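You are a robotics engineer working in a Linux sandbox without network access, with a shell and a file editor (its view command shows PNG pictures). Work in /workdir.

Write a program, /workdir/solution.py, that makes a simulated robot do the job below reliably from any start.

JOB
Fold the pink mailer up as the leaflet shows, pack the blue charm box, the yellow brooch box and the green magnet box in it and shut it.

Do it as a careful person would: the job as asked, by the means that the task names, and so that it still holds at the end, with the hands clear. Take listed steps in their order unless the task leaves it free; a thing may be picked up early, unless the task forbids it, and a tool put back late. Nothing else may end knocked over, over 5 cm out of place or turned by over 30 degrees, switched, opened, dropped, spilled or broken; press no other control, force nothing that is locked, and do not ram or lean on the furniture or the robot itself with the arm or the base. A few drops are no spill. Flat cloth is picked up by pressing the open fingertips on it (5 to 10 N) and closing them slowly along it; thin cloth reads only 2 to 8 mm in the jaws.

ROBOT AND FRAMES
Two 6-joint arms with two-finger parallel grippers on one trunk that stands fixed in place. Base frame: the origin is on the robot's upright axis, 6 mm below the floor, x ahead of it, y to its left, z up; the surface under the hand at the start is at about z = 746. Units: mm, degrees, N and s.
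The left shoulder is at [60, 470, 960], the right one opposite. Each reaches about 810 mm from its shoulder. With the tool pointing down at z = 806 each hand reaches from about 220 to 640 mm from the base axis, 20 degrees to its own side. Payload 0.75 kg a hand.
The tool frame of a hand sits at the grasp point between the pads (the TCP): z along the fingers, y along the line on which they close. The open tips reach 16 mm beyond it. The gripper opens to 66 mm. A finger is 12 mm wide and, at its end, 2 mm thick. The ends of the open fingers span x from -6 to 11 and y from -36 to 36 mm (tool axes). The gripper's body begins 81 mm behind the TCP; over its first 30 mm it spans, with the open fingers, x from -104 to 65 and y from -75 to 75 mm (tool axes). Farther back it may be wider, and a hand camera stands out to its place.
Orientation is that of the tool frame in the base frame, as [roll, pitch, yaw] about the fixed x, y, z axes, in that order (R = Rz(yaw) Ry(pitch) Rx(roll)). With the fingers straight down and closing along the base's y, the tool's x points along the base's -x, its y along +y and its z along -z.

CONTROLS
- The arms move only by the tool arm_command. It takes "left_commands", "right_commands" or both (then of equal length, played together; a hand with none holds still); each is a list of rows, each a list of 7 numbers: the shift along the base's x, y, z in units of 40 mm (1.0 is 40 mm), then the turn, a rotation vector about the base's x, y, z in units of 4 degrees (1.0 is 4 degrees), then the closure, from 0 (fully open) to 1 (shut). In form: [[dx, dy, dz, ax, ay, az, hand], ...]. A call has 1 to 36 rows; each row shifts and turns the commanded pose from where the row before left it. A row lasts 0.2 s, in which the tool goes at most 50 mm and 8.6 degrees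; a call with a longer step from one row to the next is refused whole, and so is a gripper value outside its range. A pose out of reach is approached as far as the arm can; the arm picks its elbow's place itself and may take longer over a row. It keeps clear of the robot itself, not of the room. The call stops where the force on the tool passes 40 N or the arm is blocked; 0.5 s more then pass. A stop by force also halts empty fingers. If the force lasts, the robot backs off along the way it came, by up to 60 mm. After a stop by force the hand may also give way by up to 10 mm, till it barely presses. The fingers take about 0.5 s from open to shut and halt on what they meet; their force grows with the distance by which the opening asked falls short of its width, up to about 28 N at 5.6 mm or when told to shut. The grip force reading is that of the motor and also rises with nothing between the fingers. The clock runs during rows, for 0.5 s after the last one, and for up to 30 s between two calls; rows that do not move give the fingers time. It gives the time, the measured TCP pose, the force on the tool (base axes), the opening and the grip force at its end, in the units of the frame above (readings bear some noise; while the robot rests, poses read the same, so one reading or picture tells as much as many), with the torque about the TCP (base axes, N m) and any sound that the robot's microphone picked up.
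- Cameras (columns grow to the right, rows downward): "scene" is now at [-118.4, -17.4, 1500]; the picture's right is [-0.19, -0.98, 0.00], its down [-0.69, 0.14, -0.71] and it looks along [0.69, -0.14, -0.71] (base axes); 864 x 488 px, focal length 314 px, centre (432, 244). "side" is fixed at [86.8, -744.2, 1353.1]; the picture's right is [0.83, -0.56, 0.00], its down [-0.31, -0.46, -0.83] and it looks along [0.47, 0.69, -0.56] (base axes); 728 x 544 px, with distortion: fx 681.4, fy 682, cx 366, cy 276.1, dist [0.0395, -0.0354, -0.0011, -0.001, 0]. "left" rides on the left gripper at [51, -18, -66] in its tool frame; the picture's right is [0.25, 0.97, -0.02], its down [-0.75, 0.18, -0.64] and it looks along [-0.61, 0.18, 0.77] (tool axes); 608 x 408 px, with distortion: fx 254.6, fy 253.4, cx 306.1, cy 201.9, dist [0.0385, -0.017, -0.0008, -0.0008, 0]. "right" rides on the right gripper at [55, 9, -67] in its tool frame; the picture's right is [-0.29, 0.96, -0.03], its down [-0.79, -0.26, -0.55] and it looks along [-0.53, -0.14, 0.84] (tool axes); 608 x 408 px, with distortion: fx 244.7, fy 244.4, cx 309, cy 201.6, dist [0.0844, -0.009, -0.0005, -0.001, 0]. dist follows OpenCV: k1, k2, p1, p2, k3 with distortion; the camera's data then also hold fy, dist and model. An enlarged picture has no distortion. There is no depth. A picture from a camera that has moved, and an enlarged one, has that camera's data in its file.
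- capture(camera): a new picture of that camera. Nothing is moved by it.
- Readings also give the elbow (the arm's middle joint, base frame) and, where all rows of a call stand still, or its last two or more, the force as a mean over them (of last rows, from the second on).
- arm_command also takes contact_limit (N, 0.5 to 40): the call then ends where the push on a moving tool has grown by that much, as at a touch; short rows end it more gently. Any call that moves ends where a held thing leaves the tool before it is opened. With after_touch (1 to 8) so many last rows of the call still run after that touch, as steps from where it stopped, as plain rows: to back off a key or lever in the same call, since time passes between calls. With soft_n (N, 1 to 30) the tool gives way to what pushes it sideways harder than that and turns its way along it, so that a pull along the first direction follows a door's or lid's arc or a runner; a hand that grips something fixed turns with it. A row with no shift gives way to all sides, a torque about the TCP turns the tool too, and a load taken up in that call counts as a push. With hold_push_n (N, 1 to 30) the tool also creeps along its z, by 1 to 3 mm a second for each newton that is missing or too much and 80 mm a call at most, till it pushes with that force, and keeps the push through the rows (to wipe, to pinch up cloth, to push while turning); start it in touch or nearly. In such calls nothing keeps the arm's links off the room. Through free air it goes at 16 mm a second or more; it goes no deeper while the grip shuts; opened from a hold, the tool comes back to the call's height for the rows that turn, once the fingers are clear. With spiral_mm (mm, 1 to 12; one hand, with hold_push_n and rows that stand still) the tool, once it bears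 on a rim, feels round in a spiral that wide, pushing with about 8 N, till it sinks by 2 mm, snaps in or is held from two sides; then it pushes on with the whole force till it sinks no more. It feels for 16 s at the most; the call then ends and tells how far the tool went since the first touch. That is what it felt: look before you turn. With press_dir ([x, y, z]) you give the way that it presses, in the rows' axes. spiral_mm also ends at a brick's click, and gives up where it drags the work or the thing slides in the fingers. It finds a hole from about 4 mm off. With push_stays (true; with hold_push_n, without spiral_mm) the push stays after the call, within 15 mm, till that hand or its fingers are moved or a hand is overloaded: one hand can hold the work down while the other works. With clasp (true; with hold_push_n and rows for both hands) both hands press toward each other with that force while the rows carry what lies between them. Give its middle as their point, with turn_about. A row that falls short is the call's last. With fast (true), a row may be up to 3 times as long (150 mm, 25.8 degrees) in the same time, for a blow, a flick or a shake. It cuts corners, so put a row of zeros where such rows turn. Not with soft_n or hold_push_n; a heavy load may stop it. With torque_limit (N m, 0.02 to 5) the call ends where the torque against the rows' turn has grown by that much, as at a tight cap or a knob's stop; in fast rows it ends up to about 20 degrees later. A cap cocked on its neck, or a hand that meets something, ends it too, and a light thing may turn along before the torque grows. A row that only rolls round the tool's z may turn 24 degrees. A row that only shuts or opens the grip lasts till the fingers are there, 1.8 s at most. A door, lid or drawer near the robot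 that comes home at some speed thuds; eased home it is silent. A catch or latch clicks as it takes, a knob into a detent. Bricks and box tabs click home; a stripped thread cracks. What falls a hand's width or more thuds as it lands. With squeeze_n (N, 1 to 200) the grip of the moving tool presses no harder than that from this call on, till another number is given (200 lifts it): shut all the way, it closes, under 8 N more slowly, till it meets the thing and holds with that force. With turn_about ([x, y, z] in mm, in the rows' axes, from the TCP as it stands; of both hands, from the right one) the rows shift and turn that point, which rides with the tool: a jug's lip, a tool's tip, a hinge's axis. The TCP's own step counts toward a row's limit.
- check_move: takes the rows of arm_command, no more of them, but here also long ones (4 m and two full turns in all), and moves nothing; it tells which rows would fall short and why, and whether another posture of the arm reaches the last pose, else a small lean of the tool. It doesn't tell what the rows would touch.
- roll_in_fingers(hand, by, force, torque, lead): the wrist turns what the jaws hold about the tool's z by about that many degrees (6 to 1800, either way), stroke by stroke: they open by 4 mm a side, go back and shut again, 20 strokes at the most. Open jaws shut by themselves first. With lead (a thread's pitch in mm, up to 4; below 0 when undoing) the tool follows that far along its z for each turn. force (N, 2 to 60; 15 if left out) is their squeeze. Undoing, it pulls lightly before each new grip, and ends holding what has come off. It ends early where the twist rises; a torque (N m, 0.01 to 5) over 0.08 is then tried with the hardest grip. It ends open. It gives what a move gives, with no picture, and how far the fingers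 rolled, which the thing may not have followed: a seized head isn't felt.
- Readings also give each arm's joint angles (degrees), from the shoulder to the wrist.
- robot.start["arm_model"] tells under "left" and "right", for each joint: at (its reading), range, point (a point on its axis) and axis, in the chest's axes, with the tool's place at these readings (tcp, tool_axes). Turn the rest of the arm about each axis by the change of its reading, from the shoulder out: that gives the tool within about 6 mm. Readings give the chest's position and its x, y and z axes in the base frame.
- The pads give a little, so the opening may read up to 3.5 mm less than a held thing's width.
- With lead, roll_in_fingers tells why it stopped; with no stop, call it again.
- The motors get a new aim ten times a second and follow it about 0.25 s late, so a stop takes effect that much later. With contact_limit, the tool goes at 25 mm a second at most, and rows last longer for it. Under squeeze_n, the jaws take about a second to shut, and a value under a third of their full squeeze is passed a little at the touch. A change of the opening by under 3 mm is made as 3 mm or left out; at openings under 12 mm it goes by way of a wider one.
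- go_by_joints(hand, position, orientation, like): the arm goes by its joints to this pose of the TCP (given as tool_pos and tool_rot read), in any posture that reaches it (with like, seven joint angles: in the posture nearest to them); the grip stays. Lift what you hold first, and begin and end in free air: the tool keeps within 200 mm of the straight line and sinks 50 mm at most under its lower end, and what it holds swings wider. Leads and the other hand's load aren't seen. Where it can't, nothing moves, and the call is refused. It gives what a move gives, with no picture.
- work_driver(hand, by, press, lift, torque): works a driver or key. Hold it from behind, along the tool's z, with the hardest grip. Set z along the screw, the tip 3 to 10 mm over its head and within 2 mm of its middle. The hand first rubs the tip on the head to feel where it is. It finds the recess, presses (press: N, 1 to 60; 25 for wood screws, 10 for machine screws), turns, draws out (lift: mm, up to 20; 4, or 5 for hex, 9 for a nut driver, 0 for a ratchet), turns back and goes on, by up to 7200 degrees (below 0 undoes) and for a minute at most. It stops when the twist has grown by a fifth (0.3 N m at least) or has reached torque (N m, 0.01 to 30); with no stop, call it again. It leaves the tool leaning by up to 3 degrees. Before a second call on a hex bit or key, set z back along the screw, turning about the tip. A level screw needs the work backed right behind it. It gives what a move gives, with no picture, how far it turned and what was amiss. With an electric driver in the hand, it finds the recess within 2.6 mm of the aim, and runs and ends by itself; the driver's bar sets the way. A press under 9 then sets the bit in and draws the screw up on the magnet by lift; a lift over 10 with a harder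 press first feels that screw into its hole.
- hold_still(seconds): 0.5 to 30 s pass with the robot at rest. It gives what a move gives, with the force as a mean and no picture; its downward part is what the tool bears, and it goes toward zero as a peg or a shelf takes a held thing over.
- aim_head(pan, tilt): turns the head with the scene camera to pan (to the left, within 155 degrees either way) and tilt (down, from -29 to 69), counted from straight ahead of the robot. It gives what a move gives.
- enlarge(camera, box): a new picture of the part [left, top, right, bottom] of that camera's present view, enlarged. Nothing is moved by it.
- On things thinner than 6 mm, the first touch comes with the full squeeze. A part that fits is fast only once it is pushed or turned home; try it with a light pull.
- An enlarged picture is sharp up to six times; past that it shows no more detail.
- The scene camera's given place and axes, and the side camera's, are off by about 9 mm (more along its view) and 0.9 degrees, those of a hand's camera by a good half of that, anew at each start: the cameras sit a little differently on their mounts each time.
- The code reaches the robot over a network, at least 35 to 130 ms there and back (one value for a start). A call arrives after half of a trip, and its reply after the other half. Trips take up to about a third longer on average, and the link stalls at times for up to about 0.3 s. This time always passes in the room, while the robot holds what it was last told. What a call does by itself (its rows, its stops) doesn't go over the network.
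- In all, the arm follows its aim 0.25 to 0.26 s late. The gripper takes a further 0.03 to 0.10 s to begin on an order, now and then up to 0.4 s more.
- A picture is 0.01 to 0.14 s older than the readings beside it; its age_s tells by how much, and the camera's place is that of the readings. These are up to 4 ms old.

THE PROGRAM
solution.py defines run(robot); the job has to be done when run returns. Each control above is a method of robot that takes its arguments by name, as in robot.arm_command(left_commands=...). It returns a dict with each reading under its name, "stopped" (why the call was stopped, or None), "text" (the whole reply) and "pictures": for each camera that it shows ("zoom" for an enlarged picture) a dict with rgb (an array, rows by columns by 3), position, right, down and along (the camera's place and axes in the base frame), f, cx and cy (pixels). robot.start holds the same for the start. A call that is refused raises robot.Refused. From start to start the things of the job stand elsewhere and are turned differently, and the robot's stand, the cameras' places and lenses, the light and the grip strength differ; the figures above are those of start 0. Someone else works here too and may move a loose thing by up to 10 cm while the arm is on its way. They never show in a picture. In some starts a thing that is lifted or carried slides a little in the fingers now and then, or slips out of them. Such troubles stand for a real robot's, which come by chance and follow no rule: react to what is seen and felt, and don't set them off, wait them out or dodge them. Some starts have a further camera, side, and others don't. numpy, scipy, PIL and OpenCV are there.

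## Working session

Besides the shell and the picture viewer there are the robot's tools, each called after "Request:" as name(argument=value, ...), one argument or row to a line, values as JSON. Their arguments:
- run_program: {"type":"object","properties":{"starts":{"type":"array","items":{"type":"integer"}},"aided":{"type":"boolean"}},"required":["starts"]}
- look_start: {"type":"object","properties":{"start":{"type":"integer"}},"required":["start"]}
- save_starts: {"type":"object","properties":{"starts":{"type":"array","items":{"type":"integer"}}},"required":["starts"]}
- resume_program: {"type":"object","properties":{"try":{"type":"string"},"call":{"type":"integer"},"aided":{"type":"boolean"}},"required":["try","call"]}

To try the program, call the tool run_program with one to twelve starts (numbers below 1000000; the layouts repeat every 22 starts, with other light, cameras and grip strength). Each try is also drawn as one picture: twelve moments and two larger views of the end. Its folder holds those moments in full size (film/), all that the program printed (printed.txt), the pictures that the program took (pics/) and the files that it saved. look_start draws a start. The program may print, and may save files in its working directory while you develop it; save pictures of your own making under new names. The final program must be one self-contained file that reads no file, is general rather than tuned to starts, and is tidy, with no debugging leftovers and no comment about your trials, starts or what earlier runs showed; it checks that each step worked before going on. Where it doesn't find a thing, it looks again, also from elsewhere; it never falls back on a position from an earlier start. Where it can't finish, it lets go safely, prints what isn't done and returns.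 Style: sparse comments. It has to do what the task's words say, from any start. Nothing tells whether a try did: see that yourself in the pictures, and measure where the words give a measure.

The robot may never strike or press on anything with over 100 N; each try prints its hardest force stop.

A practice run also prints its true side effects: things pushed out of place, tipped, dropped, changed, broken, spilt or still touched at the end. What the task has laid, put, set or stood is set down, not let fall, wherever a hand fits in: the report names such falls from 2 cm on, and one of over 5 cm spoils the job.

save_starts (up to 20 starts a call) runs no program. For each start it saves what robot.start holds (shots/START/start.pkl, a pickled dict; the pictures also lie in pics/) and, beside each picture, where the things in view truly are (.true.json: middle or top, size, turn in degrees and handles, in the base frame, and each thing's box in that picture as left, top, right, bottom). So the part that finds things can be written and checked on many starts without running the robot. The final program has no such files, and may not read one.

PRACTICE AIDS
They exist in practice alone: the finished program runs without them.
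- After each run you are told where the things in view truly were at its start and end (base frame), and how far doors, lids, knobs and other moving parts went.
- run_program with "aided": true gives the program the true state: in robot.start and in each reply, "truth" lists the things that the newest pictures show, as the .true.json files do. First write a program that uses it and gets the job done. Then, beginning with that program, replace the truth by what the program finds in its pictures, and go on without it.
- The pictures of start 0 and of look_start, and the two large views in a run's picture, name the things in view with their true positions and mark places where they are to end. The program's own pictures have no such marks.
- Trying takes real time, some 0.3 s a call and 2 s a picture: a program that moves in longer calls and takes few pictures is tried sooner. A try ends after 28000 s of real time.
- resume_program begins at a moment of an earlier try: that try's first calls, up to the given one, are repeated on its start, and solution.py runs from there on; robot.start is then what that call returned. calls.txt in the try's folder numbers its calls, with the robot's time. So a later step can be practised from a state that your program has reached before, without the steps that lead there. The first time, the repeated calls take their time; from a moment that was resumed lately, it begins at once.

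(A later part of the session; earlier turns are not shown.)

```bash
cd /workdir && cat src/a_arm.py
```

```text
"""Folds a roll-end mailer, packs three small boxes in it and shuts it.

Lengths are in mm and angles in degrees. The world frame is the base frame with z = 0 on the table.
"""
import re
from collections import Counter, namedtuple
from copy import copy

import cv2
import numpy as np
from scipy.optimize import least_squares
from scipy.sparse.csgraph import dijkstra
from scipy.spatial import cKDTree
from scipy.spatial.transform import Rotation

TABLE = np.array([0.0, 0.0, 742.0])  # first guess only; the cameras measure the true height
X, Y, Z = np.eye(3)


class Trouble(Exception):
    """A step did not work."""


class OutOfReach(Trouble):
    """A path leaves the arm's range."""


class Moved(Trouble):
    """A thing is no longer where it was seen."""


def vec(*values):
    return np.array(values, float)


def unit(v):
    return v / (np.linalg.norm(v, axis=-1, keepdims=True) + 1e-12)


def cs(angle):
    return np.cos(np.radians(angle)), np.sin(np.radians(angle))


def bearing(y, x):
    return np.degrees(np.arctan2(y, x))


def wrap(angle, period=360):
    return (angle + period / 2) % period - period / 2


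def about(axis, angle):
    """The rotation about a unit axis, for one angle or an array of them."""
    c, s = cs(np.asarray(angle, float)[..., None, None])
    K = np.array([[0, -axis[2], axis[1]], [axis[2], 0, -axis[0]], [-axis[1], axis[0], 0]])
    return np.eye(3) + s * K + (1 - c) * (K @ K)


def ry(angle):
    return about(Y, angle)


def rz(angle):
    return about(Z, angle)


def turn(rotvec):
    return cv2.Rodrigues(np.radians(np.asarray(rotvec, float)))[0]


def rotvec(R):
    return Rotation.from_matrix(R).as_rotvec(degrees=True)


def apply(frame, points):
    return np.asarray(points, float) @ frame[1].T + frame[0]


def compose(a, b):
    return apply(a, b[0]), a[1] @ b[1]


def invert(frame):
    return -frame[0] @ frame[1], frame[1].T


# ---------------------------------------------------------------- arms

UPPER_ARM, CRANK, FOREARM, HAND = 305.94, 11.31, 300.0, 199.7
TIP = vec(2.85, 0, 16)  # midway between the fingers' ends, from the TCP
OPEN = 66.0
DOWN = ry(180)
STIFFNESS = vec(130, 190, 260, 45, 55, 30)  # N m / rad
JOINT_LOW = vec(-170, -100, 35, -171, -102, -171)
JOINT_HIGH = vec(170, 67, 160, 171, 123, 171)
Way = namedtuple("Way", "p R gap push", defaults=(None, np.zeros(3)))


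def chain(q, side):
    """The TCP's pose, and each joint's axis and place."""
    q = np.moveaxis(q, -1, 0)
    waist = rz(side * q[0])
    shoulder = vec(60, -470 * side, 960) + 0 * waist[..., 0]
    elbow = shoulder + (waist @ ry(q[1] + CRANK))[..., 2] * UPPER_ARM
    fore = waist @ ry(q[1] + q[2]) @ rz(side * q[3])
    wrist = elbow + fore[..., 2] * FOREARM
    R = fore @ ry(q[4]) @ rz(side * q[5])
    axes = [side * waist[..., 2], waist[..., 1], waist[..., 1], side * fore[..., 2], fore[..., 1], side * R[..., 2]]
    places = [shoulder, shoulder, elbow, wrist, wrist, wrist]
    return wrist + R[..., 2] * HAND, R, np.stack(axes, -2), np.stack(places, -2)


def solve_joints(p, R, side, near=None):
    x, y, z = np.moveaxis(p - R[..., 2] * HAND - vec(60, -470 * side, 960), -1, 0)
    d = np.sqrt(x * x + y * y + z * z)
    heading, slope = bearing(y, x), bearing(np.hypot(x, y), z)
    a, b = (np.degrees(np.arccos(np.clip((m * m + d * d - n * n) / (2 * m * d), -1, 1)))
            for m, n in ((UPPER_ARM, FOREARM), (FOREARM, UPPER_ARM)))
    W = np.moveaxis(ry(-slope - b) @ rz(-heading) @ R, (-2, -1), (0, 1))
    q = np.stack([side * heading, slope - a - CRANK, a + b + CRANK, side * bearing(W[1, 2], W[0, 2]),
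                  bearing(np.hypot(W[0, 2], W[1, 2]), W[2, 2]), side * bearing(W[2, 1], -W[2, 0])], -1)
    if near is None:
        return q
    options = [near + wrap(o - near) for o in (q, q * [1, 1, 1, 1, -1, 1] + [0, 0, 0, 180, 0, 180])]
    return min(options, key=lambda o: np.abs(o - near).sum())


def joint_margin(q):
    return np.minimum(q - JOINT_LOW, JOINT_HIGH - q).min(-1)


class Servo:
    """Learns how far the soft joints trail their command, and leads them by that much."""

    def __init__(self, side):
        self.side = side
        # the command's offset (6), the joints' dead bands (6), their sag (5), the band's growth with load
        self.state = np.r_[np.zeros(6), 0.16, 0.65, 0.45, 0.12, 0.2, 0.2, -0.2, -0.12, 0, 0, 0, 0.06]
        self.cov = np.diag(np.r_[4, 4, 6, 1, 1, 1, 0.07, 0.25, 0.15, 0.1, 0.1, 0.1,
                                 0.08, 0.08, 0.5, 0.5, 1, 0.02] ** 2)

    def terms(self, q, sense):
        """Maps the state to the lead of the TCP's position and orientation."""
        p, R, axes, places = chain(q, self.side)
        J = np.r_[np.radians(np.cross(axes, p - places)).T, axes.T]
        load = np.zeros(6)
        for mass, centre, n in ((0.8, 0.35 * places[1] + 0.65 * places[2], 2), (0.7, places[2:4].mean(0), 3),
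                                (0.75, places[3] + R @ [-20, 0, 100], 6)):
            load[:n] -= 0.00981 * mass * np.cross(axes, centre - places)[:n, 2]
        offset = np.eye(6)
        offset[3:, 3:] = R
        return np.c_[offset, J * sense, (J * load)[:, 1:], J[:, 1] * sense[1] * abs(load[1])]

    def command(self, q, sense):
        p, R = chain(q, self.side)[:2]
        lead = self.terms(q, sense) @ self.state
        return p + lead[:3], turn(lead[3:]) @ R

    def give(self, q, push):
        """How far the joints yield when the fingers' ends push with this force."""
        p, R, axes, places = chain(q, self.side)
        return np.degrees(np.cross(axes, (p + R @ TIP)[..., None, :] - places) @ push / 1000 / STIFFNESS)

    def drift(self, mm):
        self.cov[:6, :6] += np.diag([mm ** 2] * 3 + [(mm / 7) ** 2] * 3)

    def learn(self, q, sense, reached):
        p, R = chain(q, self.side)[:2]
        H = self.terms(q, sense)
        self.drift(max(0, np.linalg.norm(p - reached[0]) - 9))
        gain = self.cov @ H.T @ np.linalg.inv(H @ self.cov @ H.T + np.diag([0.7, 0.7, 1.0] + [0.06] * 3))
        self.state += gain @ np.r_[p - reached[0], rotvec(R @ reached[1].T)]
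        self.cov -= gain @ H @ self.cov


class Arm:
    """One arm. Its poses are those of the point between the fingers' ends, in the world frame."""

    def __init__(self, robot, name):
        self.robot, self.name = robot, name
        self.side = 1 if name == "right" else -1
        self.base = (-TABLE, np.eye(3))
        self.zeros = np.zeros(6)
        self.mount = self.wide = self.partner = None
        self.servo = Servo(self.side)
        self.note(robot.start)
        self.goal, self.sense = self.joints.copy(), np.zeros(6)
        self.sent = self.servo.command(self.goal, self.sense)
        self.gap, self.squeeze, self.push = OPEN, 200, np.zeros(3)
        self.clicks, self.loaded = 0, None

    def note(self, reply):
        self.reply = reply
        self.reading = (vec(*reply[self.name + "_tool_pos"]),
                        Rotation.from_euler("xyz", reply[self.name + "_tool_rot"], degrees=True).as_matrix())
        self.joints = solve_joints(*self.reading, self.side, np.delete(reply[self.name + "_joint angles"], 2))
        self.width = reply[self.name + "_grip_width"]

    def forward(self, q):
        p, R = chain(q + self.zeros, self.side)[:2]
        return compose(self.base, (p + R @ TIP, R))

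    def inverse(self, p, R, near=None):
        p, R = compose(invert(self.base), (p - R @ TIP, R))
        return solve_joints(p, R, self.side, near) - self.zeros

    @property
    def pose(self):
        return self.forward(self.joints)

    @property
    def aim(self):
        return self.forward(self.goal)

    @property
    def shoulder(self):
        return apply(self.base, vec(60, -470 * self.side, 960))

    def trace(self, path, q):
        """Joint angles, opening and push in small steps along a list of Way."""
        extra = np.r_[self.gap, self.push]
        steps = [np.r_[q, extra]]
        p0, R0 = self.forward(q)
        for p, R, gap, push in path:
            swing, new = rotvec(R @ R0.T), np.r_[extra[0] if gap is None else gap, push]
            n = int(max(np.linalg.norm(p - p0) / 8, np.linalg.norm(swing) / 3)) + 1
            for t in np.arange(1, n + 1) / n:
                q = self.inverse(p0 + (p - p0) * t, turn(swing * t) @ R0, q)
                steps.append(np.r_[q, extra + (new - extra) * t])
            p0, R0, extra = p, R, new
        return np.array(steps)

    def move(self, path, speed=60, free=False):
        """Follows a path; free says that it ends in the air."""
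        steps = self.trace(path, self.goal)
        if joint_margin(steps[1:, :6]).min() < -1.5:
            raise OutOfReach(f"the {self.name} arm cannot follow its path")
        self.play(steps, speed, free)

    def play(self, steps, speed, free):
        points, R = map(np.array, zip(*map(self.forward, steps[:, :6])))
        change = np.abs(np.diff(steps, axis=0))
        spans = np.max([np.linalg.norm(np.diff(points, axis=0), axis=1) / speed,
                        np.linalg.norm(rotvec(R[1:] @ np.swapaxes(R[:-1], 1, 2)), axis=1) / 39,
                        change[:, :6].max(axis=1) / min(34.0, 10 + speed / 3),
                        change[:, 6] / 60, change[:, 7:].max(axis=1) / 15], axis=0) + 1e-6
        clock = np.r_[0, np.cumsum(spans)]
        n = int(clock[-1] / 0.2) + 3
        pace = np.minimum(1, np.minimum(np.arange(1, n + 1) / 2, (np.arange(n, 0, -1) - 0.6) / 3))
        commands, last = [], self.goal + self.servo.give(self.goal, self.push)
        for t in np.cumsum(pace) / pace.sum() * clock[-1]:
            step = vec(*(np.interp(t, clock, column) for column in steps.T))
            self.goal, self.push = step[:6], step[7:]
            gap = 0 if step[6] < 4 else OPEN if step[6] > OPEN - 3.2 else step[6]
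            if abs(gap - self.gap) > 3.1:
                self.gap = gap
            q = self.goal + self.servo.give(self.goal, self.push)
            self.sense, last = np.clip(self.sense + (q - last) / 0.06, -1, 1), q
            commands.append((*self.servo.command(q, self.sense), self.gap))
        self.send(commands + commands[-1:])
        self.goal = solve_joints(*chain(self.goal, self.side)[:2], self.side, self.joints)
        if free:
            self.servo.learn(self.goal, self.sense, self.reading)

    def row_to(self, p, R, gap):
        shift, swing = p - self.sent[0], rotvec(R @ self.sent[1].T)
        share = 1 / max(1, np.linalg.norm(shift) / 48, np.linalg.norm(swing) / 8.4)
        self.sent = (self.sent[0] + shift * share, turn(swing * share) @ self.sent[1])
        return np.r_[shift * share / 40, swing * share / 4, np.clip(1 - gap / OPEN, 0, 1)].tolist()

    def send(self, commands):
        while commands:
            count = -(-len(commands) // (len(commands) // 36 + 1))
            rows = [self.row_to(*command) for command in commands[:count]]
            self.note(self.robot.arm_command(**{self.name + "_commands": rows}, squeeze_n=self.squeeze))
            self.clicks += self.reply["text"].count("click")
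            self.servo.drift(20 if "out of reach" in self.reply["text"] else 0.5)
            if why := self.reply["stopped"]:
                count = int((re.findall(r"row (\d+)", why) or [count])[0])
                log('   stop', self.reply['left_force'], self.reply['right_force'])
                self.partner.follow_stop(self.reply)
                self.sent = self.servo.command(self.joints, np.zeros(6))
                self.servo.drift(8)
                if "left the tool" not in why or commands[count - 1][2] == 0:
                    self.goal, self.gap = self.joints.copy(), commands[count - 1][2]
                    self.sense, self.push = np.zeros(6), np.zeros(3)
                    raise Trouble(f"the {self.name} arm was {why}")
            commands = commands[count:]

    def follow_stop(self, reply):
        """A stop of the other arm may have taken away this one's push, too; if so, builds it up again."""
        self.note(reply)
        self.servo.drift(6)
        if self.push.any() and reply[self.name + "_force"][2] < -0.5 * self.push[2]:
            way = Way(*self.aim, push=self.push)
            self.sent, self.push = self.servo.command(self.joints, np.zeros(6)), np.zeros(3)
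            self.move([way])

    def grip(self, gap):
        self.gap = gap
        self.send([(*self.sent, gap)] * 2)

    def shift(self, by, speed=60, free=True):
        p, R = self.aim
        return self.move([Way(p + by, R)], speed, free)

    def swing(self, p, R, gap=None, q=None):
        """Goes through free air by the joints, raised where that way would sag."""
        q = self.inverse(p, R) if q is None else q
        if joint_margin(q) < -1.5:
            raise OutOfReach(f"the {self.name} arm cannot reach its aim")
        start = self.aim[0]
        steps = np.linspace(np.r_[self.goal, self.gap, self.push], np.r_[q, self.gap if gap is None else gap, 0, 0, 0], 30)
        for step, on_line in zip(steps[1:], np.linspace(start, p, 30)[1:]):
            for _ in range(4):
                tcp, _, axes, places = chain(step[:6], self.side)
                J = np.radians(np.cross(axes[:3], tcp - places[:3])).T
                step[:3] += np.linalg.solve(J.T @ J + 0.3 * np.eye(3), J.T @ (on_line - self.forward(step[:6])[0]))
                step[:3] = np.clip(step[:3], JOINT_LOW[:3] - 1.5, JOINT_HIGH[:3] + 1.5)
        self.play(steps, 180, True)

    def park(self):
        self.swing(vec(330, -500 * self.side, 300), DOWN, OPEN)
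```

```bash
cd /workdir && cat src/d_plan.py src/c_box.py
```

```text
# ---------------------------------------------------------------- planning

DECK_FRONT, DECK_TOP = 176, 105
AMPLE, TOO_DEAR = 70, 350
# One moment of a motion: the poses to choose from, and the mailer's shape then.
Key = namedtuple("Key", "p R gap mailer push cost", defaults=(np.zeros(3), 0.0))
Price = namedtuple("Price", "cost joints gap")


class Clutter:
    """How far each spot of the table lies from the sharp edges of the things on it."""
    CORNER, STEP, SHAPE, HEIGHT = vec(60, -900), 3, (260, 520), 18

    def __init__(self):
        self.marks = np.zeros(self.SHAPE, np.uint8)
        self.eye = self.map = None

    def look(self, view, mailer):
        level = np.log(view.rgb + 20)
        edges = np.abs(blur(level, 0.9) - blur(level, 2.2)).mean(axis=2)
        marks = np.uint8(edges > np.clip(2.5 * np.median(edges), 0.017, 0.03))
        _, labels, stats, _ = cv2.connectedComponentsWithStats(marks)
        marks &= stats[labels, cv2.CC_STAT_AREA] > 120
        pixels = view.grid(self.CORNER, self.SHAPE, self.STEP, 4)
        self.marks = np.where(view.inside(pixels), sample(marks, pixels), self.marks)
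        self.eye = view.frame[0]
        self.erase(*(mailer.cloud([name]) for name in PANELS))

    def erase(self, *bodies):
        self.marks, eye = self.marks.copy(), self.eye
        for points in bodies:
            hull = cv2.convexHull(self.cells(eye + (points - eye) * (eye[2] - 4) / (eye[2] - points[:, 2:]))[:, ::-1].copy())
            cv2.polylines(cv2.fillConvexPoly(self.marks, hull, 0), [hull], True, 0, 5)
        self.map = cv2.distanceTransform(1 - self.marks, cv2.DIST_L2, 3) * self.STEP
        return self

    def cells(self, points):
        return np.int32(np.clip((points[..., :2] - self.CORNER) / self.STEP + 0.5, 0, np.subtract(self.SHAPE, 1)))

    def room(self, points):
        cells = self.cells(points)
        return np.hypot(self.map[cells[..., 0], cells[..., 1]], np.clip(points[..., 2] - self.HEIGHT, 0, None))


def way_of(key, i):
    return Way(np.broadcast_to(key.p, key.R.shape[:2])[i], key.R[i], key.gap, key.push)


def fan(axis, step=6):
    """All hand orientations that close along this axis."""
    z = unit(np.cross(axis, vec(0.3, 0.5, 0.8)))
    z = unit(axis * axis[2] - Z + 1e-6 * z)
    R = about(axis, np.arange(0, 360, step)) @ np.column_stack([np.cross(axis, z), axis, z])
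    return np.concatenate([R, R @ rz(180)])


def hand_balls(arm, gap):
    """The hand as balls: centre, radius and the clearance wished for."""
    balls = []
    for back in (7, 13, 20, 28, 37, 47, 59, 73):
        r, y = 0.75 + 0.167 * back, gap / 2 + 1.25 + 0.27 * min(back, 66)
        for x in np.linspace(r - 5.2 - 0.367 * min(back, 68), 5.2 + 0.23 * back - r, 3):
            balls += [(x, s * y, -back, r, back / 7 - 3) for s in (1, -1)]
    balls += [(-3.5, y, -102, 18, 10) for y in range(-60, 61, 20)]
    balls += [(-16, 0, -124, 28, 12), (-60, 0, -133, 26, 12), (-96, 0, -133, 27, 12), (50, 14 * arm.side, -96, 15, 10),
              (0, 0, -170, 36, 15), (0, 0, -212, 38, 15)]
    return np.array(balls + [(x, 0, -4, 24, 10) for x in (-20, 20) if arm.loaded])


def arm_balls(arm, q, gap):
    balls = hand_balls(arm, gap)
    p, R, _, places = chain(q + arm.zeros, arm.side)
    hand = p[..., None, :] + (balls[:, :3] + TIP) @ np.swapaxes(R, -1, -2)
    t = vec(0.17, 0.34, 0.5)[:, None]
    forearm = places[..., 3:4, :] * (1 - t) + places[..., 2:3, :] * t
    return (apply(arm.base, np.concatenate([hand, forearm], -2)),
            np.r_[balls[:, 3], 32, 32, 32], np.r_[balls[:, 4], 15, 15, 15])


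def awkwardness(q):
    return 0.1 * np.clip(12 - joint_margin(q), 0, None) ** 2 + 0.02 * np.clip(25 - np.abs(q[..., 4]), 0, None) ** 3


def line(a, b):
    """Small steps between two postures. Where the wrist is straight, only its bend changes."""
    if a[4] * b[4] < 0 and a[3] != b[3]:
        middle = a + (b - a) * a[4] / (a[4] - b[4])
        bend = np.eye(6)[4] * 12 * np.sign(a[4])
        return np.concatenate([line(a, middle + bend), line(middle + bend, middle - bend), line(middle - bend, b)])
    return np.linspace(a, b, int((np.abs(b - a) / [1.2, 1.2, 1.2, 3, 3, 5]).max()) + 2)


class Bench:
    """Both arms and what they have to keep clear of.

    An action is a generator: it first yields the Price of its motion, and moves only when it is resumed.
    """

    def __init__(self, robot):
        self.robot = robot
        self.left, self.right = Arm(robot, "left"), Arm(robot, "right")
        self.left.partner, self.right.partner = self.right, self.left
        self.mailer = self.held = None
        self.clutter, self.locked, self.items = Clutter(), set(), {}

    def surroundings(self, arm, mailer):
        other = self.left if arm is self.right else self.right
        centres, radii, _ = arm_balls(other, other.goal, other.gap)
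        rays = unit(np.random.default_rng(0).normal(size=(40, 3)))
        skin = (centres[:, None] + (radii[:, None, None] + 6) * rays).reshape(-1, 3)
        return cKDTree(np.r_[skin, mailer.cloud()], balanced_tree=False)

    def crowding(self, arm, q, gap, tree, least=-9):
        """By how much each ball comes too near to anything."""
        centres, radii, wished = arm_balls(arm, q, gap)
        x, y, z = np.moveaxis(centres, -1, 0)
        room = np.min([tree.query(centres, eps=0.05, distance_upper_bound=55)[0] - BOARD / 2,
                       z + 2, self.clutter.room(centres),
                       np.maximum(x - DECK_FRONT - arm.base[0][0], z - DECK_TOP),
                       np.maximum(np.hypot(x - arm.shoulder[0], y - arm.shoulder[1]) - 90, z - 250)], axis=0)
        return np.clip(np.maximum(wished, least) + radii - room, 0, None)

    def choose(self, arm, keys):
        """Makes one choice of pose that suits all the keys. Returns a function from a key to its Way."""
        q = np.array([arm.inverse(key.p, key.R) for key in keys])
        costs = np.where(joint_margin(q) > 0, awkwardness(q) + keys[0].cost, np.inf)
        for cost, key, joints in zip(costs, keys, q):
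            if key.push.any():  # near its shoulder an arm is too stiff to press gently
                cost += np.clip(300 - np.linalg.norm((key.p - arm.shoulder)[..., :2], axis=-1), 0, None) ** 2 / 40
                cost += 20 * np.clip(2 - joint_margin(joints + arm.servo.give(joints, key.push)), 0, None) ** 2
        for t in np.argsort(np.arange(len(keys)) % 5):
            usable = np.flatnonzero(costs.max(0) < TOO_DEAR)
            if len(usable):
                short = self.crowding(arm, q[t, usable], keys[t].gap, self.surroundings(arm, keys[t].mailer)) ** 2
                costs[t, usable] += short.max(-1) + 0.1 * short.sum(-1)
        motion = (np.diff(q, axis=0) ** 2).sum((0, 2)) / 200 + ((q[0] - arm.goal) ** 2).sum(1) / 5000
        best = (costs.sum(0) + motion + 1e6 * (costs.max(0) >= TOO_DEAR)).argmin()
        yield Price(costs[:, best].max(), q[-1, best], keys[-1].gap)
        log_plan(self, arm, keys, [best] * len(keys), costs[:, best])
        return lambda key: way_of(key, best)

    @staticmethod
    def cheapest(actions):
        """The first of these actions that has ample room, else the least cramped one; and its price."""
        priced = []
        for action in actions:
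            price = next(action)
            priced.append((price.cost + 15 * len(priced), action, price))
            if price.cost < AMPLE:
                break
        return min(priced, key=lambda entry: entry[0])[1:]

    def do(self, *actions):
        action, price = self.cheapest(actions)
        if price.cost >= TOO_DEAR:
            raise OutOfReach("the hand has no clear way")
        next(action, None)

    def travel(self, arm, way):
        """Goes by the joints through free air, round whatever is in the way."""
        goal, gap = arm.inverse(way.p, way.R), arm.gap if way.gap is None else way.gap
        for _ in range(4):
            arm.play(self.route(arm, goal, gap), 180, True)
            if np.abs(arm.joints - goal).max() < 20 and np.linalg.norm(arm.pose[0] - way.p) < 14:
                return
            log('   miss', arm.joints, goal, arm.pose[0] - way.p, arm.reply[arm.name + '_force'])
        raise Trouble(f"the {arm.name} hand does not get to its aim")

    def route(self, arm, goal, gap):
        """Steps of joint angles, opening and push. The opening changes on the first leg."""
        start, tree, rng = arm.goal, self.surroundings(arm, self.mailer), np.random.default_rng(0)

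        def price(a, b):
            q, gaps = line(a, b), {gap, arm.gap if b is start else gap}
            short = np.max([self.crowding(arm, q, g, tree, 14).max(-1) for g in gaps], axis=0)
            return len(q) + (short ** 2 + 10 * np.clip(short - 9, 0, None) ** 2).sum() + awkwardness(q).sum() / 10

        nodes = [start, goal]
        if price(goal, start) > len(line(start, goal)) + 40:
            for i, t in enumerate(np.resize([0, 1, 0.5, 0, 1, 0.25, 0.75], 120)):
                p, R = arm.forward(start + (goal - start) * t)
                aside = rng.uniform([-70, -70, 20], [30, 70, 170]) - R[:, 2] * rng.uniform(0, 50)
                q = arm.inverse(p + (aside if i > 1 else -40 * R[:, 2]), R)
                if len(nodes) < 22 and joint_margin(q) > 2 and price(q, q) < 5:
                    nodes.append(q)
        prices = [[price(a, b) + 5 if j < i else 0 for j, b in enumerate(nodes)] for i, a in enumerate(nodes)]
        before = dijkstra(np.array(prices), directed=False, indices=1, return_predecessors=True)[1]
        steps, i, extra = [], 0, np.r_[arm.gap, arm.push]
        while i != 1:
            leg = line(nodes[i], nodes[before[i]])
            steps.extend(np.c_[leg, np.linspace(extra, vec(gap, 0, 0, 0), len(leg))])
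            i, extra = before[i], steps[-1][6:]
        log_travel(self, arm, np.array(steps)[:, :6], gap, tree)
        return np.array(steps)


# ---------------------------------------------------------------- the mailer

SIDES = {1: "left", -1: "right"}
ENDS = {1: "back", -1: "front"}


class Panel:
    """One panel of the blank. Its crease runs through origin, across the direction out."""

    def __init__(self, parent, origin, out, outline):
        self.parent, self.origin, self.out = parent, vec(*origin, 0), out
        self.axis = np.cross(out, Z)
        hull = cv2.convexHull(np.float32(outline))[:, 0].astype(float)
        self.outline = np.c_[hull, np.zeros(len(hull))]
        self.length = ((self.outline - self.origin) @ out).max()
        grid = np.mgrid[tuple(slice(a + 2, b, 5) for a, b in zip(hull.min(0), hull.max(0)))].reshape(2, -1).T
        inner = [(u, v, 0) for u, v in grid if cv2.pointPolygonTest(np.float32(hull), (u, v), False) > 0]
        rim = [np.linspace(a, b, int(np.linalg.norm(b - a) / 4) + 2)
               for a, b in zip(self.outline, np.roll(self.outline, 1, axis=0))]
        self.cloud = np.concatenate([inner] + rim)


def make_panels():
    """The flat blank: x runs from the middle of its bottom towards the lid, y to the left."""
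    def across(*half):
        return [(u, s * v) for u, v in half for s in SIDES]

    panels = {"bottom": Panel(None, (0, 0), X, across((-56.5, 93.3), (56.5, 93.3))),
              "front wall": Panel("bottom", (-56.5, 0), -X, across((-56.5, 90.5), (-119.5, 90.5))),
              "back wall": Panel("bottom", (56.5, 0), X, across((56.5, 90.5), (119.5, 90.5))),
              "lid": Panel("back wall", (119.5, 0), X, across((119.5, 83), (229.3, 83))),
              "tuck flap": Panel("lid", (229.3, 0), X, across((229.3, 77.5), (269, 77.5), (281, 72.5), (286, 60)))}
    ear = [(60, 89.8), (117.4, 89.8), (115.5, 118), (101.6, 142.6), (64, 142.6)]
    wing = [(123.5, 82), (128, 101.8), (140.6, 116.4), (155.2, 127.8), (168.8, 136.2), (203.8, 136.2), (222.6, 82)]
    for s, side in SIDES.items():
        for name, parent, outline in (
                ("front ear", "front wall", [(-u, v) for u, v in ear]),
                ("back ear", "back wall", ear),
                ("outer wall", "bottom", [(-58, 93.3), (58, 93.3), (58, 156.3), (-58, 156.3)]),
                ("wall top", side + " outer wall", [(-58, 156.3), (58, 156.3), (54, 163.2), (-54, 163.2)]),
                ("inner wall", side + " wall top", [(-53.9, 163.2), (53.9, 163.2), (50.9, 224.3), (-50.9, 224.3)]),
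                ("lid wing", "lid", wing)):
            panels[f"{side} {name}"] = Panel(parent, (0, s * outline[0][1]), s * Y, [(u, s * v) for u, v in outline])
    return panels


PANELS = make_panels()


class Mailer:
    """The mailer's place on the table and the angles of its creases."""

    def __init__(self, place, angles=None):
        self.place = place
        self.angles = {name: 0.0 for name in list(PANELS)[1:]} | (angles or {})
        self.frames = {"bottom": compose(place, (Z * BOARD / 2, np.eye(3)))}

    def __getitem__(self, name):
        return self.angles[name]

    def bent(self, angles):
        return Mailer(self.place, self.angles | angles)

    def moved(self, place):
        return Mailer(place, self.angles)

    def shifted(self, x, y, swing):
        return self.moved((self.place[0] + (x, y, 0), rz(self.heading + swing)))

    def frame(self, name):
        """Takes points of a panel from the flat blank to the world."""
        if name not in self.frames:
            panel = PANELS[name]
            R = about(panel.axis, self[name])
            self.frames[name] = compose(self.frame(panel.parent), (panel.origin - R @ panel.origin, R))
        return self.frames[name]

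    def at(self, name, *point):
        return apply(self.frame(name), point)

    def normal(self, name):
        """The way that a panel's inner face looks."""
        return self.frame(name)[1][:, 2]

    def cloud(self, names=PANELS):
        return np.concatenate([apply(self.frame(name), PANELS[name].cloud) for name in names])

    def corners(self):
        return np.concatenate([apply(self.frame(name), panel.outline) for name, panel in PANELS.items()])

    @property
    def heading(self):
        return bearing(self.place[1][1, 0], self.place[1][0, 0])
```

```bash
cd /workdir && cat src/g_pack.py src/dbg.py exp/h.py exp/e.py exp/e1.py exp/w.py
```

```text
# ---------------------------------------------------------------- packing

ROW = 3  # the boxes lie in a row this far behind the middle of the mailer's bottom
HUES = {"blue charm box": 206, "yellow brooch box": 54, "green magnet box": 111}
LABEL, BOX = vec(58, 36, 0), vec(66, 42.8, 17.5)
LABEL_HEIGHT, GRIP_HEIGHT = 20.5, 10


class Item(namedtuple("Item", "place size")):
    """A small box; the x axis of its place runs along it."""

    def corners(self):
        return apply(self.place, (np.indices((2, 2, 2)).reshape(3, -1).T - [0.5, 0.5, -0.2]) * self.size)


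def chroma(rgb):
    return np.log(rgb + 12) @ np.float32([[1, 0], [-0.5, 0.866], [-0.5, -0.866]])


def label_rim(offset):
    """Points along the four sides of a box's label, this far outside it, and the sides' normals."""
    normals = np.array([X, -X, Y, -Y])[:, None]
    along = np.cross(normals, Z) * np.linspace(-0.38, 0.38, 12)[:, None]
    return (normals / 2 + along) * LABEL + normals * offset, normals + 0 * along


def spot_labels(view, hue):
    """Rough places of the most likely white labels with a border of this hue."""
    step, corner, shape, reach = 1.5, vec(130, -550), (360, 680), 27
    colour = chroma(view.plan(corner, shape, step, LABEL_HEIGHT)) @ np.float32(rz(hue)[:2, :2])
    colour -= blur(colour, 40) / 2
    strength = colour[..., 0] - 0.7 * np.abs(colour[..., 1])
    best, yaws = np.zeros((2, *shape))
    for yaw in range(0, 180, 6):
        kernels = np.zeros((4, 2 * reach + 1, 2 * reach + 1), np.float32)
        for offset in (-3, 2.5):
            i, j, _ = np.int32(np.round(label_rim(offset)[0] @ rz(yaw).T / step + reach)).T
            kernels[np.arange(4), i, j] = np.sign(offset) / len(i)
        score = np.min([cv2.filter2D(strength, -1, blur(kernel, 0.7)) for kernel in kernels], axis=0)
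        yaws[score > best], best = yaw, np.maximum(best, score)
    peaks = np.argwhere((best == cv2.dilate(best, np.ones((15, 15)))) & (best > 0.02))
    return [(vec(*corner + step * cell, 0), rz(yaws[tuple(cell)]))
            for cell in sorted(peaks, key=lambda cell: -best[tuple(cell)])[:6]]


def match_label(view, hue, place):
    """The box of this hue whose label lies near that place, if there is one."""
    colour, (points, normals) = chroma(blur(view.rgb, 0.7)), (a.reshape(-1, 3) for a in label_rim(0))

    def pixels(x, offset=0):
        rim = (points * (1 + x[3]) + offset * normals) @ rz(x[2]).T
        return view.project(apply(place, rim + (x[0], x[1], LABEL_HEIGHT)))

    x = np.zeros(4)
    for span in (7, 4, 2):
        inward = pixels(x, -1) - pixels(x)
        scale = min(6, np.linalg.norm(inward, axis=1).mean())
        found, size = find_steps(colour @ np.float32(cs(hue)), pixels(x), unit(inward), np.ceil(span * scale) + 1)
        fit = least_squares(lambda x: ((pixels(x) - found) * unit(inward)).sum(1) / scale, x,
                            loss="cauchy", f_scale=span / 4, max_nfev=20)
        x = fit.x
    border = np.median(sample(colour, pixels(x, 2.2)[None]) - sample(colour, pixels(x, -3)[None]), axis=(0, 1))
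    fitting = np.mean((np.abs(fit.fun) < 1) & (size > 0.03) & view.inside(found))
    if VERB > 1: log('      label', hue, fitting, x, bearing(border[1], border[0]), np.linalg.norm(border))
    if fitting > 0.68 and abs(x[3]) < 0.25 and abs(wrap(bearing(border[1], border[0]) - hue)) < 20 and border @ cs(hue) > 0.1:
        return Item(compose(place, (x[:3] * [1, 1, 0], rz(x[2]))), BOX * (1 + x[3]))
    return None


def find_box(view, hue):
    return next(filter(None, (match_label(view, hue, place) for place in spot_labels(view, hue))), None)


class Packer(Folder):
    def slot(self, v):
        return compose(self.mailer.place, (vec(ROW, v, 0), np.eye(3)))

    def carry(self, arm, name, goal, shove=0):
        """Takes a box by its long sides and sets it down at the goal. One finger then shoves it on sideways."""
        item, (R, cost) = self.items[name], leaning(Y, -Z, np.arange(-42, 43, 7))
        tilt, flip, i = np.array(np.meshgrid([0, -8, 8], [0, 180], range(len(R)))).reshape(3, -1)
        width, out = item.size[1], goal[1] @ Y * np.sign(shove)
        take = Key(item.place[0] + GRIP_HEIGHT * Z, item.place[1] @ about(X, tilt) @ R[i], width + 14, self.mailer,
                   cost=5 * cost[i] + 3 * np.abs(tilt))
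        put = Key(goal[0] + (GRIP_HEIGHT - 1) * Z, goal[1] @ rz(flip) @ R[i], width + 6, self.mailer)
        over, above, leaving = backed(take, 50), shifted(put, 95 * Z), [put]
        for angle, distance in ((16, 0), (25, abs(shove) + 3)) if shove else ():
            T = about(np.cross(out, Z), angle)
            leaving.append(put._replace(p=put.p + distance * out + (T @ out - out) * put.gap / 2, R=T @ put.R))
        leaving.append(shifted(leaving[-1], 85 * Z - 15 * out))
        pick = yield from self.choose(arm, [over, take, shifted(take, 40 * Z), above] + leaving)

        def bear(key, speed, free=True):
            arm.move([pick(key._replace(gap=arm.gap))], speed, free)
            if abs(arm.width - width) > 8:
                raise Trouble(f"the {name} is not between the fingers")

        self.travel(arm, pick(over))
        if not (seen := match_label(hand_view(arm), HUES[name], item.place)):
            raise Moved(f"the {name} has moved")
        log('   seen', seen.place[0] - item.place[0], seen.size, item.size)
        take = shifted(take, seen.place[0] - item.place[0])
        arm.move([pick(backed(take, 22))], 50, True)
        arm.move([pick(take)], 30)
        arm.squeeze = 9
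        arm.grip(width - 18)
        self.peek("gripped")
        bear(shifted(take, 40 * Z), 40)
        arm.loaded = pick(take._replace(gap=arm.gap))
        self.approach(arm, pick(above._replace(gap=arm.gap)))
        bear(above, 60)
        bear(shifted(put, 24 * Z), 60)
        bear(put._replace(push=-2 * Z), 25, False)
        self.peek("put")
        arm.squeeze, arm.loaded = 200, None
        arm.grip(put.gap)
        arm.move(map(pick, leaving[:-1]), 20)
        self.peek("shoved")
        arm.move(map(pick, leaving[-1:]), 60, True)

    def nudge(self, name, goal):
        """Slides a box with both fingertips pressed on its top."""
        arm, (p, Q), (R, cost) = self.right, self.items[name].place, leaning(X, -Z, np.arange(-30, 31, 6))
        swing = wrap(rotvec(goal[1] @ Q.T)[2], 180)
        top = (BOARD + self.items[name].size[2] + 5.2 * np.abs(R[:, 2, :1])) * Z
        keys = [Key(at + top, rz(angle) @ Q @ R, 40, self.mailer, -5 * Z, 5 * cost) for at, angle in ((p, 0), (goal[0], swing))]
        keys = [shifted(keys[0], z * Z) for z in (75, 10, 0)] + keys + [shifted(keys[1], z * Z) for z in (0, 75)]
        ways = list(map((yield from self.choose(arm, keys)), keys))
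        self.approach(arm, ways[0])
        arm.move(ways[1:2], 60, True)
        arm.move(ways[2:5], 12)
        self.peek("nudged")
        arm.move(ways[5:], 60, True)

    def relays(self, name):
        """Ways for the left hand to put a box on a free spot where the right hand can take it."""
        item = self.items[name]
        clutter, mailer = copy(self.clutter).erase(item.corners()), cKDTree(self.mailer.cloud()[:, :2])
        x, y, yaw = np.mgrid[230:521:8, -120:201:8, 0:180:15].reshape(3, -1)
        p, R = np.c_[x, y, 0 * x].astype(float), rz(yaw)
        footprint = np.mgrid[-3:4, -3:4, 0:1].reshape(3, -1).T * (item.size + [0, 14, 0]) / 6
        room = clutter.room(p[:, None] + footprint @ np.swapaxes(R, 1, 2)).min(1)
        ranks = 3 * np.clip(9 - room, 0, None) ** 2 + np.clip(75 - mailer.query(p[:, :2])[0], 0, None) ** 2 / 8
        for arm, reach in ((self.left, 130), (self.right, 80)):
            away = (p - arm.shoulder) * [1, 1, 0]
            lean = reach * np.abs((unit(away) * R[..., 0]).sum(1))
            ranks += np.clip(np.linalg.norm(away, axis=1) - lean - 500, 0, None) ** 2 / 100
        for _ in range(8):
            i = ranks.argmin()
            yield self.carry(self.left, name, (p[i], R[i]))
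            ranks += 40 * np.exp(-((p - p[i]) ** 2).sum(1) / 1600 - wrap(yaw - yaw[i], 180) ** 2 / 900)


import pickle, os, time, faulthandler
_WD = open("watchdog.txt", "a")
from PIL import Image
np.set_printoptions(precision=1, suppress=True, linewidth=200)
_T0 = time.time()
def log(*a):
    with open('log.txt', 'a') as f: print(*[round(float(v), 2) if isinstance(v, (float, np.floating)) else v for v in a], file=f)
class Rec:
    def __init__(s, robot): s._r = robot; s.start = robot.start; s.Refused = robot.Refused; s.n = 0; s.T = {}; s.t = 0; s.note(robot.start)
    def note(s, r):
        s.t = r.get('time', s.t)
        for t in r.get('truth') or []: s.T[t['name'].replace('pink mailer ', '')] = dict(t, n=s.n)
    def __getattr__(s, k):
        def f(**kw):
            faulthandler.dump_traceback_later(300, exit=True, file=_WD)
            if time.time() - _T0 > 3000: log('WATCHDOG'); raise SystemExit
            s.n += 1; r = getattr(s._r, k)(**kw); s.note(r)
            if k == 'arm_command':
                x = [l for l in r['text'].split('\n') if not l.startswith(('time', 'left_', 'left joints allow', 'right_', 'right joints allow', 'chest', 'head', 'stops so'))]
                if x: log('   !', s.n, str(x)[:130])
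            return r
        return f
SH = {'front wall': 'F', 'back wall': 'B', 'lid': 'lid', 'tuck flap': 'tuck'}
for _s in ('left', 'right'):
    for _a, _b in (('front ear', 'fe'), ('back ear', 'be'), ('outer wall', 'o'), ('wall top', 't'), ('inner wall', 'i'), ('lid wing', 'w')): SH[_s + ' ' + _a] = _s[0].upper() + _b
def truth(robot):
    T = robot.T
    if 'pink mailer' not in T: return ''
    m = T['pink mailer']
    return f"M{[int(v) for v in m['centre']]} y{m['yaw']+90:.0f} t{m['tilt']} " + ' '.join(f"{b}={T[a]['now']:.0f}{'' if T[a]['n']==robot.n else '?'}" for a, b in SH.items() if a in T and abs(T[a]['now']) > .5)
class _P(pickle.Pickler):
    def persistent_id(s, o):
        if isinstance(o, Rec): return 'robot'
        if isinstance(o, type) and o.__module__ == Rec.__module__: return o.__name__
def save(robot, name, obj):
    n = robot.n + getattr(Rec, 'base', 0)
    with open(f'{name}.pkl', 'wb') as f: _P(f).dump((n, obj))
    log('CHECKPOINT', name, os.path.basename(os.getcwd()), 'call', n, 't', robot.t, 'real', round(time.time() - _T0))
def restore(robot, path):
    u = pickle.Unpickler(open(f'/workdir/runs/{path}.pkl', 'rb')); u.persistent_load = lambda k: robot if k == 'robot' else globals()[k]
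    Rec.base, obj = u.load(); return obj
def snap(robot, side, p, r, tag):
    px = side.project(np.array(p)); k = r * side.focal[0] / np.linalg.norm(p - side.frame[0]); k = np.clip(k, 60, 360); s = vec(k, k * .747) * 2; c = np.clip(px - s / 2, 0, side.size - s)
    im = robot.enlarge(camera='side', box=[float(v) for v in (*c, *c + s)])['pictures']['zoom']['rgb']
    Image.fromarray(im).save(f's{robot.n:03d}_{tag}.jpg')


Arm.push = np.zeros(3)
def shot(robot, head, p, tag, r=60):
    v = head.zoom([p + r * X, p - r * X, p + r * Y, p - r * Y]); c = v.project(p).astype(int); k = int(r * v.focal[0] / np.linalg.norm(p - v.frame[0]))
    Image.fromarray(np.uint8(v.rgb)).crop((c[0] - k * 1.25, c[1] - k, c[0] + k * 1.25, c[1] + k)).save(f's{robot.n:03d}_{tag}.jpg')


VERB = 1
def log_plan(b, arm, keys, picks, costs):
    def why(k, i):
        w = way_of(k, i); q = arm.inverse(w.p, w.R); sh = b.crowding(arm, q, k.gap, b.surroundings(arm, k.mailer)); n = sh.argmax()
        j = np.minimum(q - JOINT_LOW, JOINT_HIGH - q).argmin()
        if joint_margin(q) <= 0 or awkwardness(q) > sh.max() ** 2: return f"q{j + 1}={q[j]:.0f}"
        c = arm_balls(arm, q, k.gap)[0][n]
        return (['fing'] * 48 + ['rail'] * 7 + ['motor', 'mount', 'mount', 'cam', 'wrist', 'wrist'] + ['fore'] * 3)[n] + '(%.0f,%.0f,%.0f)' % tuple(c)
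    worst = int(np.argmax(costs)); n = len(keys); sel = sorted(set(np.linspace(0, n - 1, min(n, 7)).astype(int)) | {worst})
    if VERB or max(costs) > 150: log('   plan', arm.name[0], ' '.join(f"{np.degrees(np.arccos(-keys[t].R[picks[t]][2, 2])):.0f}@{bearing(-keys[t].R[picks[t]][1, 2], -keys[t].R[picks[t]][0, 2]):.0f}" + (f":{costs[t]:.0f}" if costs[t] > 25 else '') + (f"[{t}/{n} {why(keys[t], picks[t])}]" if t == worst and costs[t] > 40 else '') for t in sel))
def log_travel(b, arm, steps, gap, tree):
    w = b.crowding(arm, steps, gap, tree, 14).max()
    if w > 9: log('   travel short', w)
def show(m):
    return f"({m.place[0][0]:.0f},{m.place[0][1]:.0f}{',z%.0f' % m.place[0][2] if m.place[0][2] > 1 else ''}) y{m.heading:.0f} " + ' '.join(f"{b}={m[a]:.0f}" for a, b in SH.items() if abs(m[a]) > 1.5)
CHUNK = 8
Arm.squeeze = 200
Arm.clicks = 0
Bench.limit = TOO_DEAR
_show=show
def show(m): return re.sub(r' ([LR](fe|be|o)|F|B)=(8[89]|9[012])\b| [LR]t=80 [LR]i=(99|100)','',_show(m))
SQ, SLACK, RC = 10, 6, 7
EDGE = 79
PEEK = False
class Aided(Job):
    M0 = None
    def true_state(s):
        T = s.robot.T; m = T['pink mailer']
        yaw = s.mailer.heading + wrap(m['yaw'] + 90 - s.mailer.heading, 180); Q = rz(yaw)
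        if s.M0 is None: s.M0 = vec(*m['centre'][:2], 0) - s.mailer.place[0]; log('M0', s.M0)
        def pitch(n, sign):
            a = vec(*T[n]['axis']) @ Q * (1 if 'left' in n else -1); return wrap(bearing(sign * a[2], a[0]) - 90) + 90
        for wall, part, sign in (('front wall', 'front ear', -1), ('back wall', 'back ear', 1), ('lid', 'lid wing', 1)):
            for n in ('left ' + part, 'right ' + part):
                if 'axis' in T.get(n, {}) and T[n]['n'] > T.get(wall, {'n': -9})['n'] + 2:
                    T[wall] = dict(n=T[n]['n'], now=pitch(n, sign) - (T['back wall']['now'] if wall == 'lid' else 0))
        return Mailer((vec(*m['centre'][:2], 0) - s.M0, Q), s.mailer.angles | {n: T[n]['now'] for n in SH if n in T and T[n]['n'] > s.robot.n - 3})
    def peek(s, tag, pic=True):
        if not PEEK: return
        shot(s.robot, s.head, s.mailer.place[0] + 60 * Z, tag.replace(' ', '_'), 170) if PEEK == 'head' or not s.side else snap(s.robot, s.side, s.mailer.place[0] + 70 * Z, 200, tag.replace(' ', '_'))
        log(f'{s.robot.t:.0f}s', tag, show(s.true_state()), 't', s.robot.T['pink mailer']['tilt'], 'w', s.right.width, np.int_(s.right.reply['right_force']))
    def observe(s, result=None):
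        n0 = s.robot.n
        super().observe(result)
        if 1:
            sights, before, result, fixed, balls = s.debug; s.debug = None; T = s.robot.T; e = s.mailer; t = s.true_state() if T else e
            pickle.dump(dict(views=[dict(rgb=np.uint8(g.view.rgb), frame=g.view.frame, focal=g.view.focal, centre=g.view.centre) for g in sights], place=t.place, angles=t.angles, est=(e.place, e.angles), before=(before.place, before.angles),
                             result=result, fixed=fixed, balls=balls, tint=s.tint, T=T, M0=s.M0), open(f'v{s.robot.n + getattr(Rec, "base", 0):03d}.pkl', 'wb'))
        d = (e.place[0] - t.place[0])[:2]; ag = [g.agreement(e) for g in sights]
        s.check(show(e) + (f' ag {ag[0]:.2f} {ag[1]:.2f}' if min(ag) < .84 else '') + (f' ERR {d}' if np.abs(d).max() > 2 else '') + ''.join(f' [{SH[n]} is {t[n]:.0f}]' for n in SH if abs(t[n] - e[n]) > 3.5))
    def check(s, text):
        n = s.robot.n + getattr(Rec, 'base', 0)
        with open(f'c{n}.pkl', 'wb') as f: _P(f).dump((n, s))
        log(f'  c{n} {s.robot.t:.0f}s/{time.time() - _T0:.0f}', text)
    def scan(s, y):
        v = super().scan(y); C = s.clutter
        o = v.plan(C.CORNER, C.SHAPE, C.STEP, 0); o[C.map == 0] = [255, 0, 0]; Image.fromarray(np.uint8(o[::-1, ::-1])).save(f'm{s.robot.n:03d}.png')
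        return v
    def box_views(s):
        for v in super().box_views():
            pickle.dump(dict(rgb=np.uint8(v.rgb), frame=v.frame, focal=v.focal, centre=v.centre, dist=v.dist, T=s.robot.T, M0=s.M0), open(f'b{s.robot.n:03d}.pkl', 'wb')); yield v
def new(robot, cls=None):
    robot = Rec(robot); j = (cls or Aided)(robot); P = robot.start['pictures']; j.side = View(P['side']) if 'side' in P else None; return j
def begin(robot, *paths):
    def when(p):
        d, c = p.split('/'); return float(re.search(rf' {c} (\d+)s', open(f'/workdir/runs/{d}/log.txt').read())[1])
    path = min(paths, key=lambda p: abs(when(p) - robot.start['time'])) if paths[1:] else paths[0]
    robot = Rec(robot); o = restore(robot, path)
    if 'packed' not in o.__dict__: o.packed = False; o.clutter.marks = np.uint8(o.clutter.map == 0); o.clutter.eye = o.head.wide.frame[0]
    if 'locked' not in o.__dict__: o.locked = {s for s in SIDES if o.mailer[SIDES[s] + ' outer wall'] > 80}
    for n, a in o.mailer.angles.items(): robot.T.setdefault(n, dict(now=a, n=-9))
    return o

View.__getstate__ = lambda s: {k: v for k, v in s.__dict__.items() if k != 'rgb'}
Arm.__getstate__ = lambda s: s.__dict__ | {'reply': {k: v for k, v in s.reply.items() if k != 'pictures'}}
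def run(robot):
    global CHUNK, VERB; VERB = 0; CHUNK = 99
    j = new(robot); j.prepare(); j.work()
def run(robot):
    global CHUNK, VERB, PEEK; VERB = 1; CHUNK = 4; PEEK = True
    j = begin(robot, '071_start35/c332')
    for _ in range(2):
        st = j.next_step(); j.do(*st.actions); j.peek('end'); j.observe(st.result)

_run = run
def run(robot):
    import traceback
    try: _run(robot)
    except Exception: log(''.join(l for l in traceback.format_exc().splitlines(True) if not set(l.strip()) <= set('~^'))[-900:])
```

View /workdir/pics/s.png

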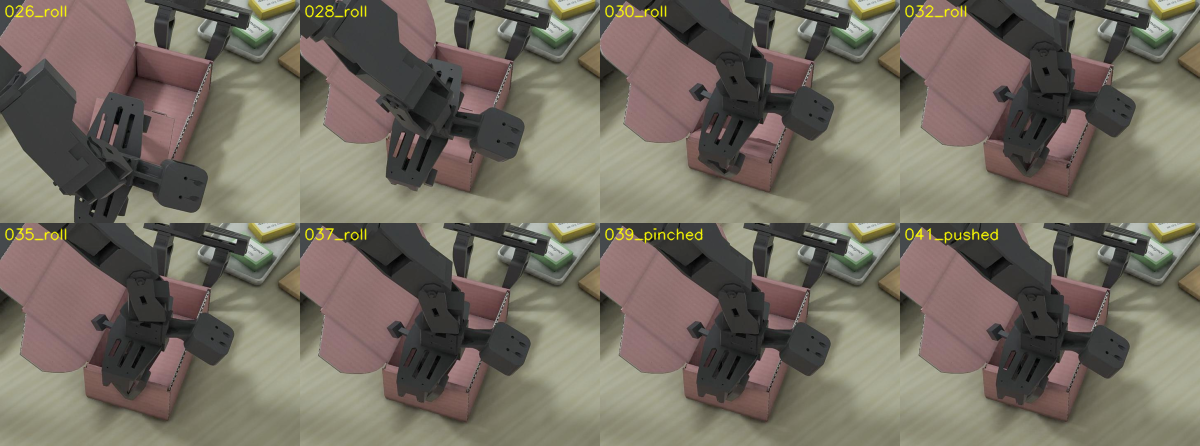

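```bash
cd /workdir && ls runs/075_start35 | head -50 | tr '\n' ' '; cat runs/075_start35/log.txt | cut -c1-190; tail -5 runs/075_start35/calls.txt | cut -c1-300; sed -n 1,12p runs/075_start35/printed.txt | cut -c1-200
```

```text
c352.pkl calls.txt film film.png log.txt pics printed.txt s005_met.jpg s007_there.jpg s009_there.jpg s011_there.jpg s013_set.jpg s015_back.jpg s017_end.jpg s024_roll.jpg s026_roll.jpg s028_roll.jpg s030_roll.jpg s032_roll.jpg s035_roll.jpg s037_roll.jpg s039_pinched.jpg s041_pushed.jpg s043_pushed.jpg s045_pushed.jpg s047_end.jpg solution.py v352.pkl watchdog.txt    plan r 42@-92 42@-92 42@-92 10@-165 31@123 23@129 19@-110
956s met (417,-219) y-167 lid=-50 tuck=3 Lo=2 Lt=10 Li=34 Lw=5 Rw=7 t 0 w 2.5 [-8  3  3]
958s there (417,-212) y-167 lid=-50 tuck=3 Lo=11 Lt=14 Li=47 Lw=5 Rw=7 t 5 w 2.5 [ 9  0 -3]
962s there (416,-204) y-168 lid=-50 tuck=3 Lo=58 Lt=10 Li=49 Rw=7 t 2 w 2.5 [-6 -8  1]
963s there (416,-204) y-168 lid=-50 tuck=3 Lo=70 Lt=10 Li=47 Rw=7 t 1 w 2.5 [-5 -7  1]
968s set (416,-204) y-168 lid=-50 tuck=3 Lo=70 Lt=10 Li=47 Rw=7 t 1 w 2.5 [-5 -7  1]
972s back (415,-216) y-166 lid=-50 tuck=3 Lo=43 Lt=2 Li=27 Rw=7 t 1 w 2.5 [-7  0  0]
974s end (415,-215) y-167 lid=-51 tuck=3 Lo=37 Li=26 Rw=7 t 0 w 26.0 [-1  1 -6]
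  c352 978s/1657 (416,-215) y-167 lid=-49 Lo=40 Li=22 Lw=4 Rw=8
   plan r 55@-77 52@-77 39@-77 15@-77 6@103 6@103 5@103 3@103
988s roll (412,-206) y-166 lid=-49 Lo=57 Lt=2 Li=28 Lw=4 Rw=8 t 0 w 65.5 [10 -2 -5]
991s roll (410,-205) y-167 lid=-51 Lo=83 Lt=6 Li=37 Rw=8 t 0 w 65.8 [ 9 -1 -3]
994s roll (410,-205) y-167 lid=-51 Lt=14 Li=58 Rw=8 t 0 w 65.5 [-2 -3 -1]
996s roll (411,-205) y-168 lid=-49 Lt=11 Li=114 Rw=8 t 0 w 62.5 [-8 -4  2]
998s roll (413,-211) y-168 lid=-49 Lt=9 Li=134 Lw=4 Rw=8 t 0 w 44.8 [-9 -5  3]
   ! 33 ['stopped in row 6 (right hand): the held thing left the tool; the commanded pose is now the measured one']
   stop [-1.8, 2.0, -0.4] [2.0, 2.0, 0.4]
1003s roll (412,-214) y-167 lid=-49 Lt=25 Li=133 Lw=4 Rw=8 t 0 w 24.5 [2 2 0]
1005s roll (412,-217) y-167 lid=-49 Lt=49 Li=125 Lw=4 Rw=8 t 0 w 12.0 [ 7  4 -2]
1006s pinched (412,-216) y-167 lid=-49 Lt=56 Li=123 Lw=4 Rw=8 t 0 w 8.2 [ 4  2 -3]
1008s pushed (412,-216) y-167 lid=-49 Lt=60 Li=120 Lw=4 Rw=8 t 0 w 9.2 [-2  0 11]
1010s pushed (411,-217) y-167 lid=-49 Lt=60 Li=119 Lw=4 Rw=8 t 0 w 9.2 [ 1  0 14]
1012s pushed (411,-217) y-167 lid=-49 Lt=61 Li=119 Lw=4 Rw=8 t 0 w 9.0 [ 4  2 21]
1016s end (425,-224) y-167 lid=-49 Lo=87 Lt=38 Li=106 Lw=4 Rw=8 t 31 w 40.5 [ 1  0 -6]
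Traceback (most recent call last):
  File "solution.py", line 2014, in run
    try: _run(robot)
  File "solution.py", line 2009, in run
    st = j.next_step(); j.do(*st.actions); j.peek('end'); j.observe(st.result)
  File "solution.py", line 1973, in observe
    super().observe(result)
  File "solution.py", line 1670, in observe
    raise Trouble("the mailer cannot be made out")
<run_path>.Trouble: the mailer cannot be made out

380 1020.8 s arm_command
381 1020.9 s enlarge
382 1021.1 s enlarge
383 1023.6 s enlarge
384 1023.7 s enlarge
```

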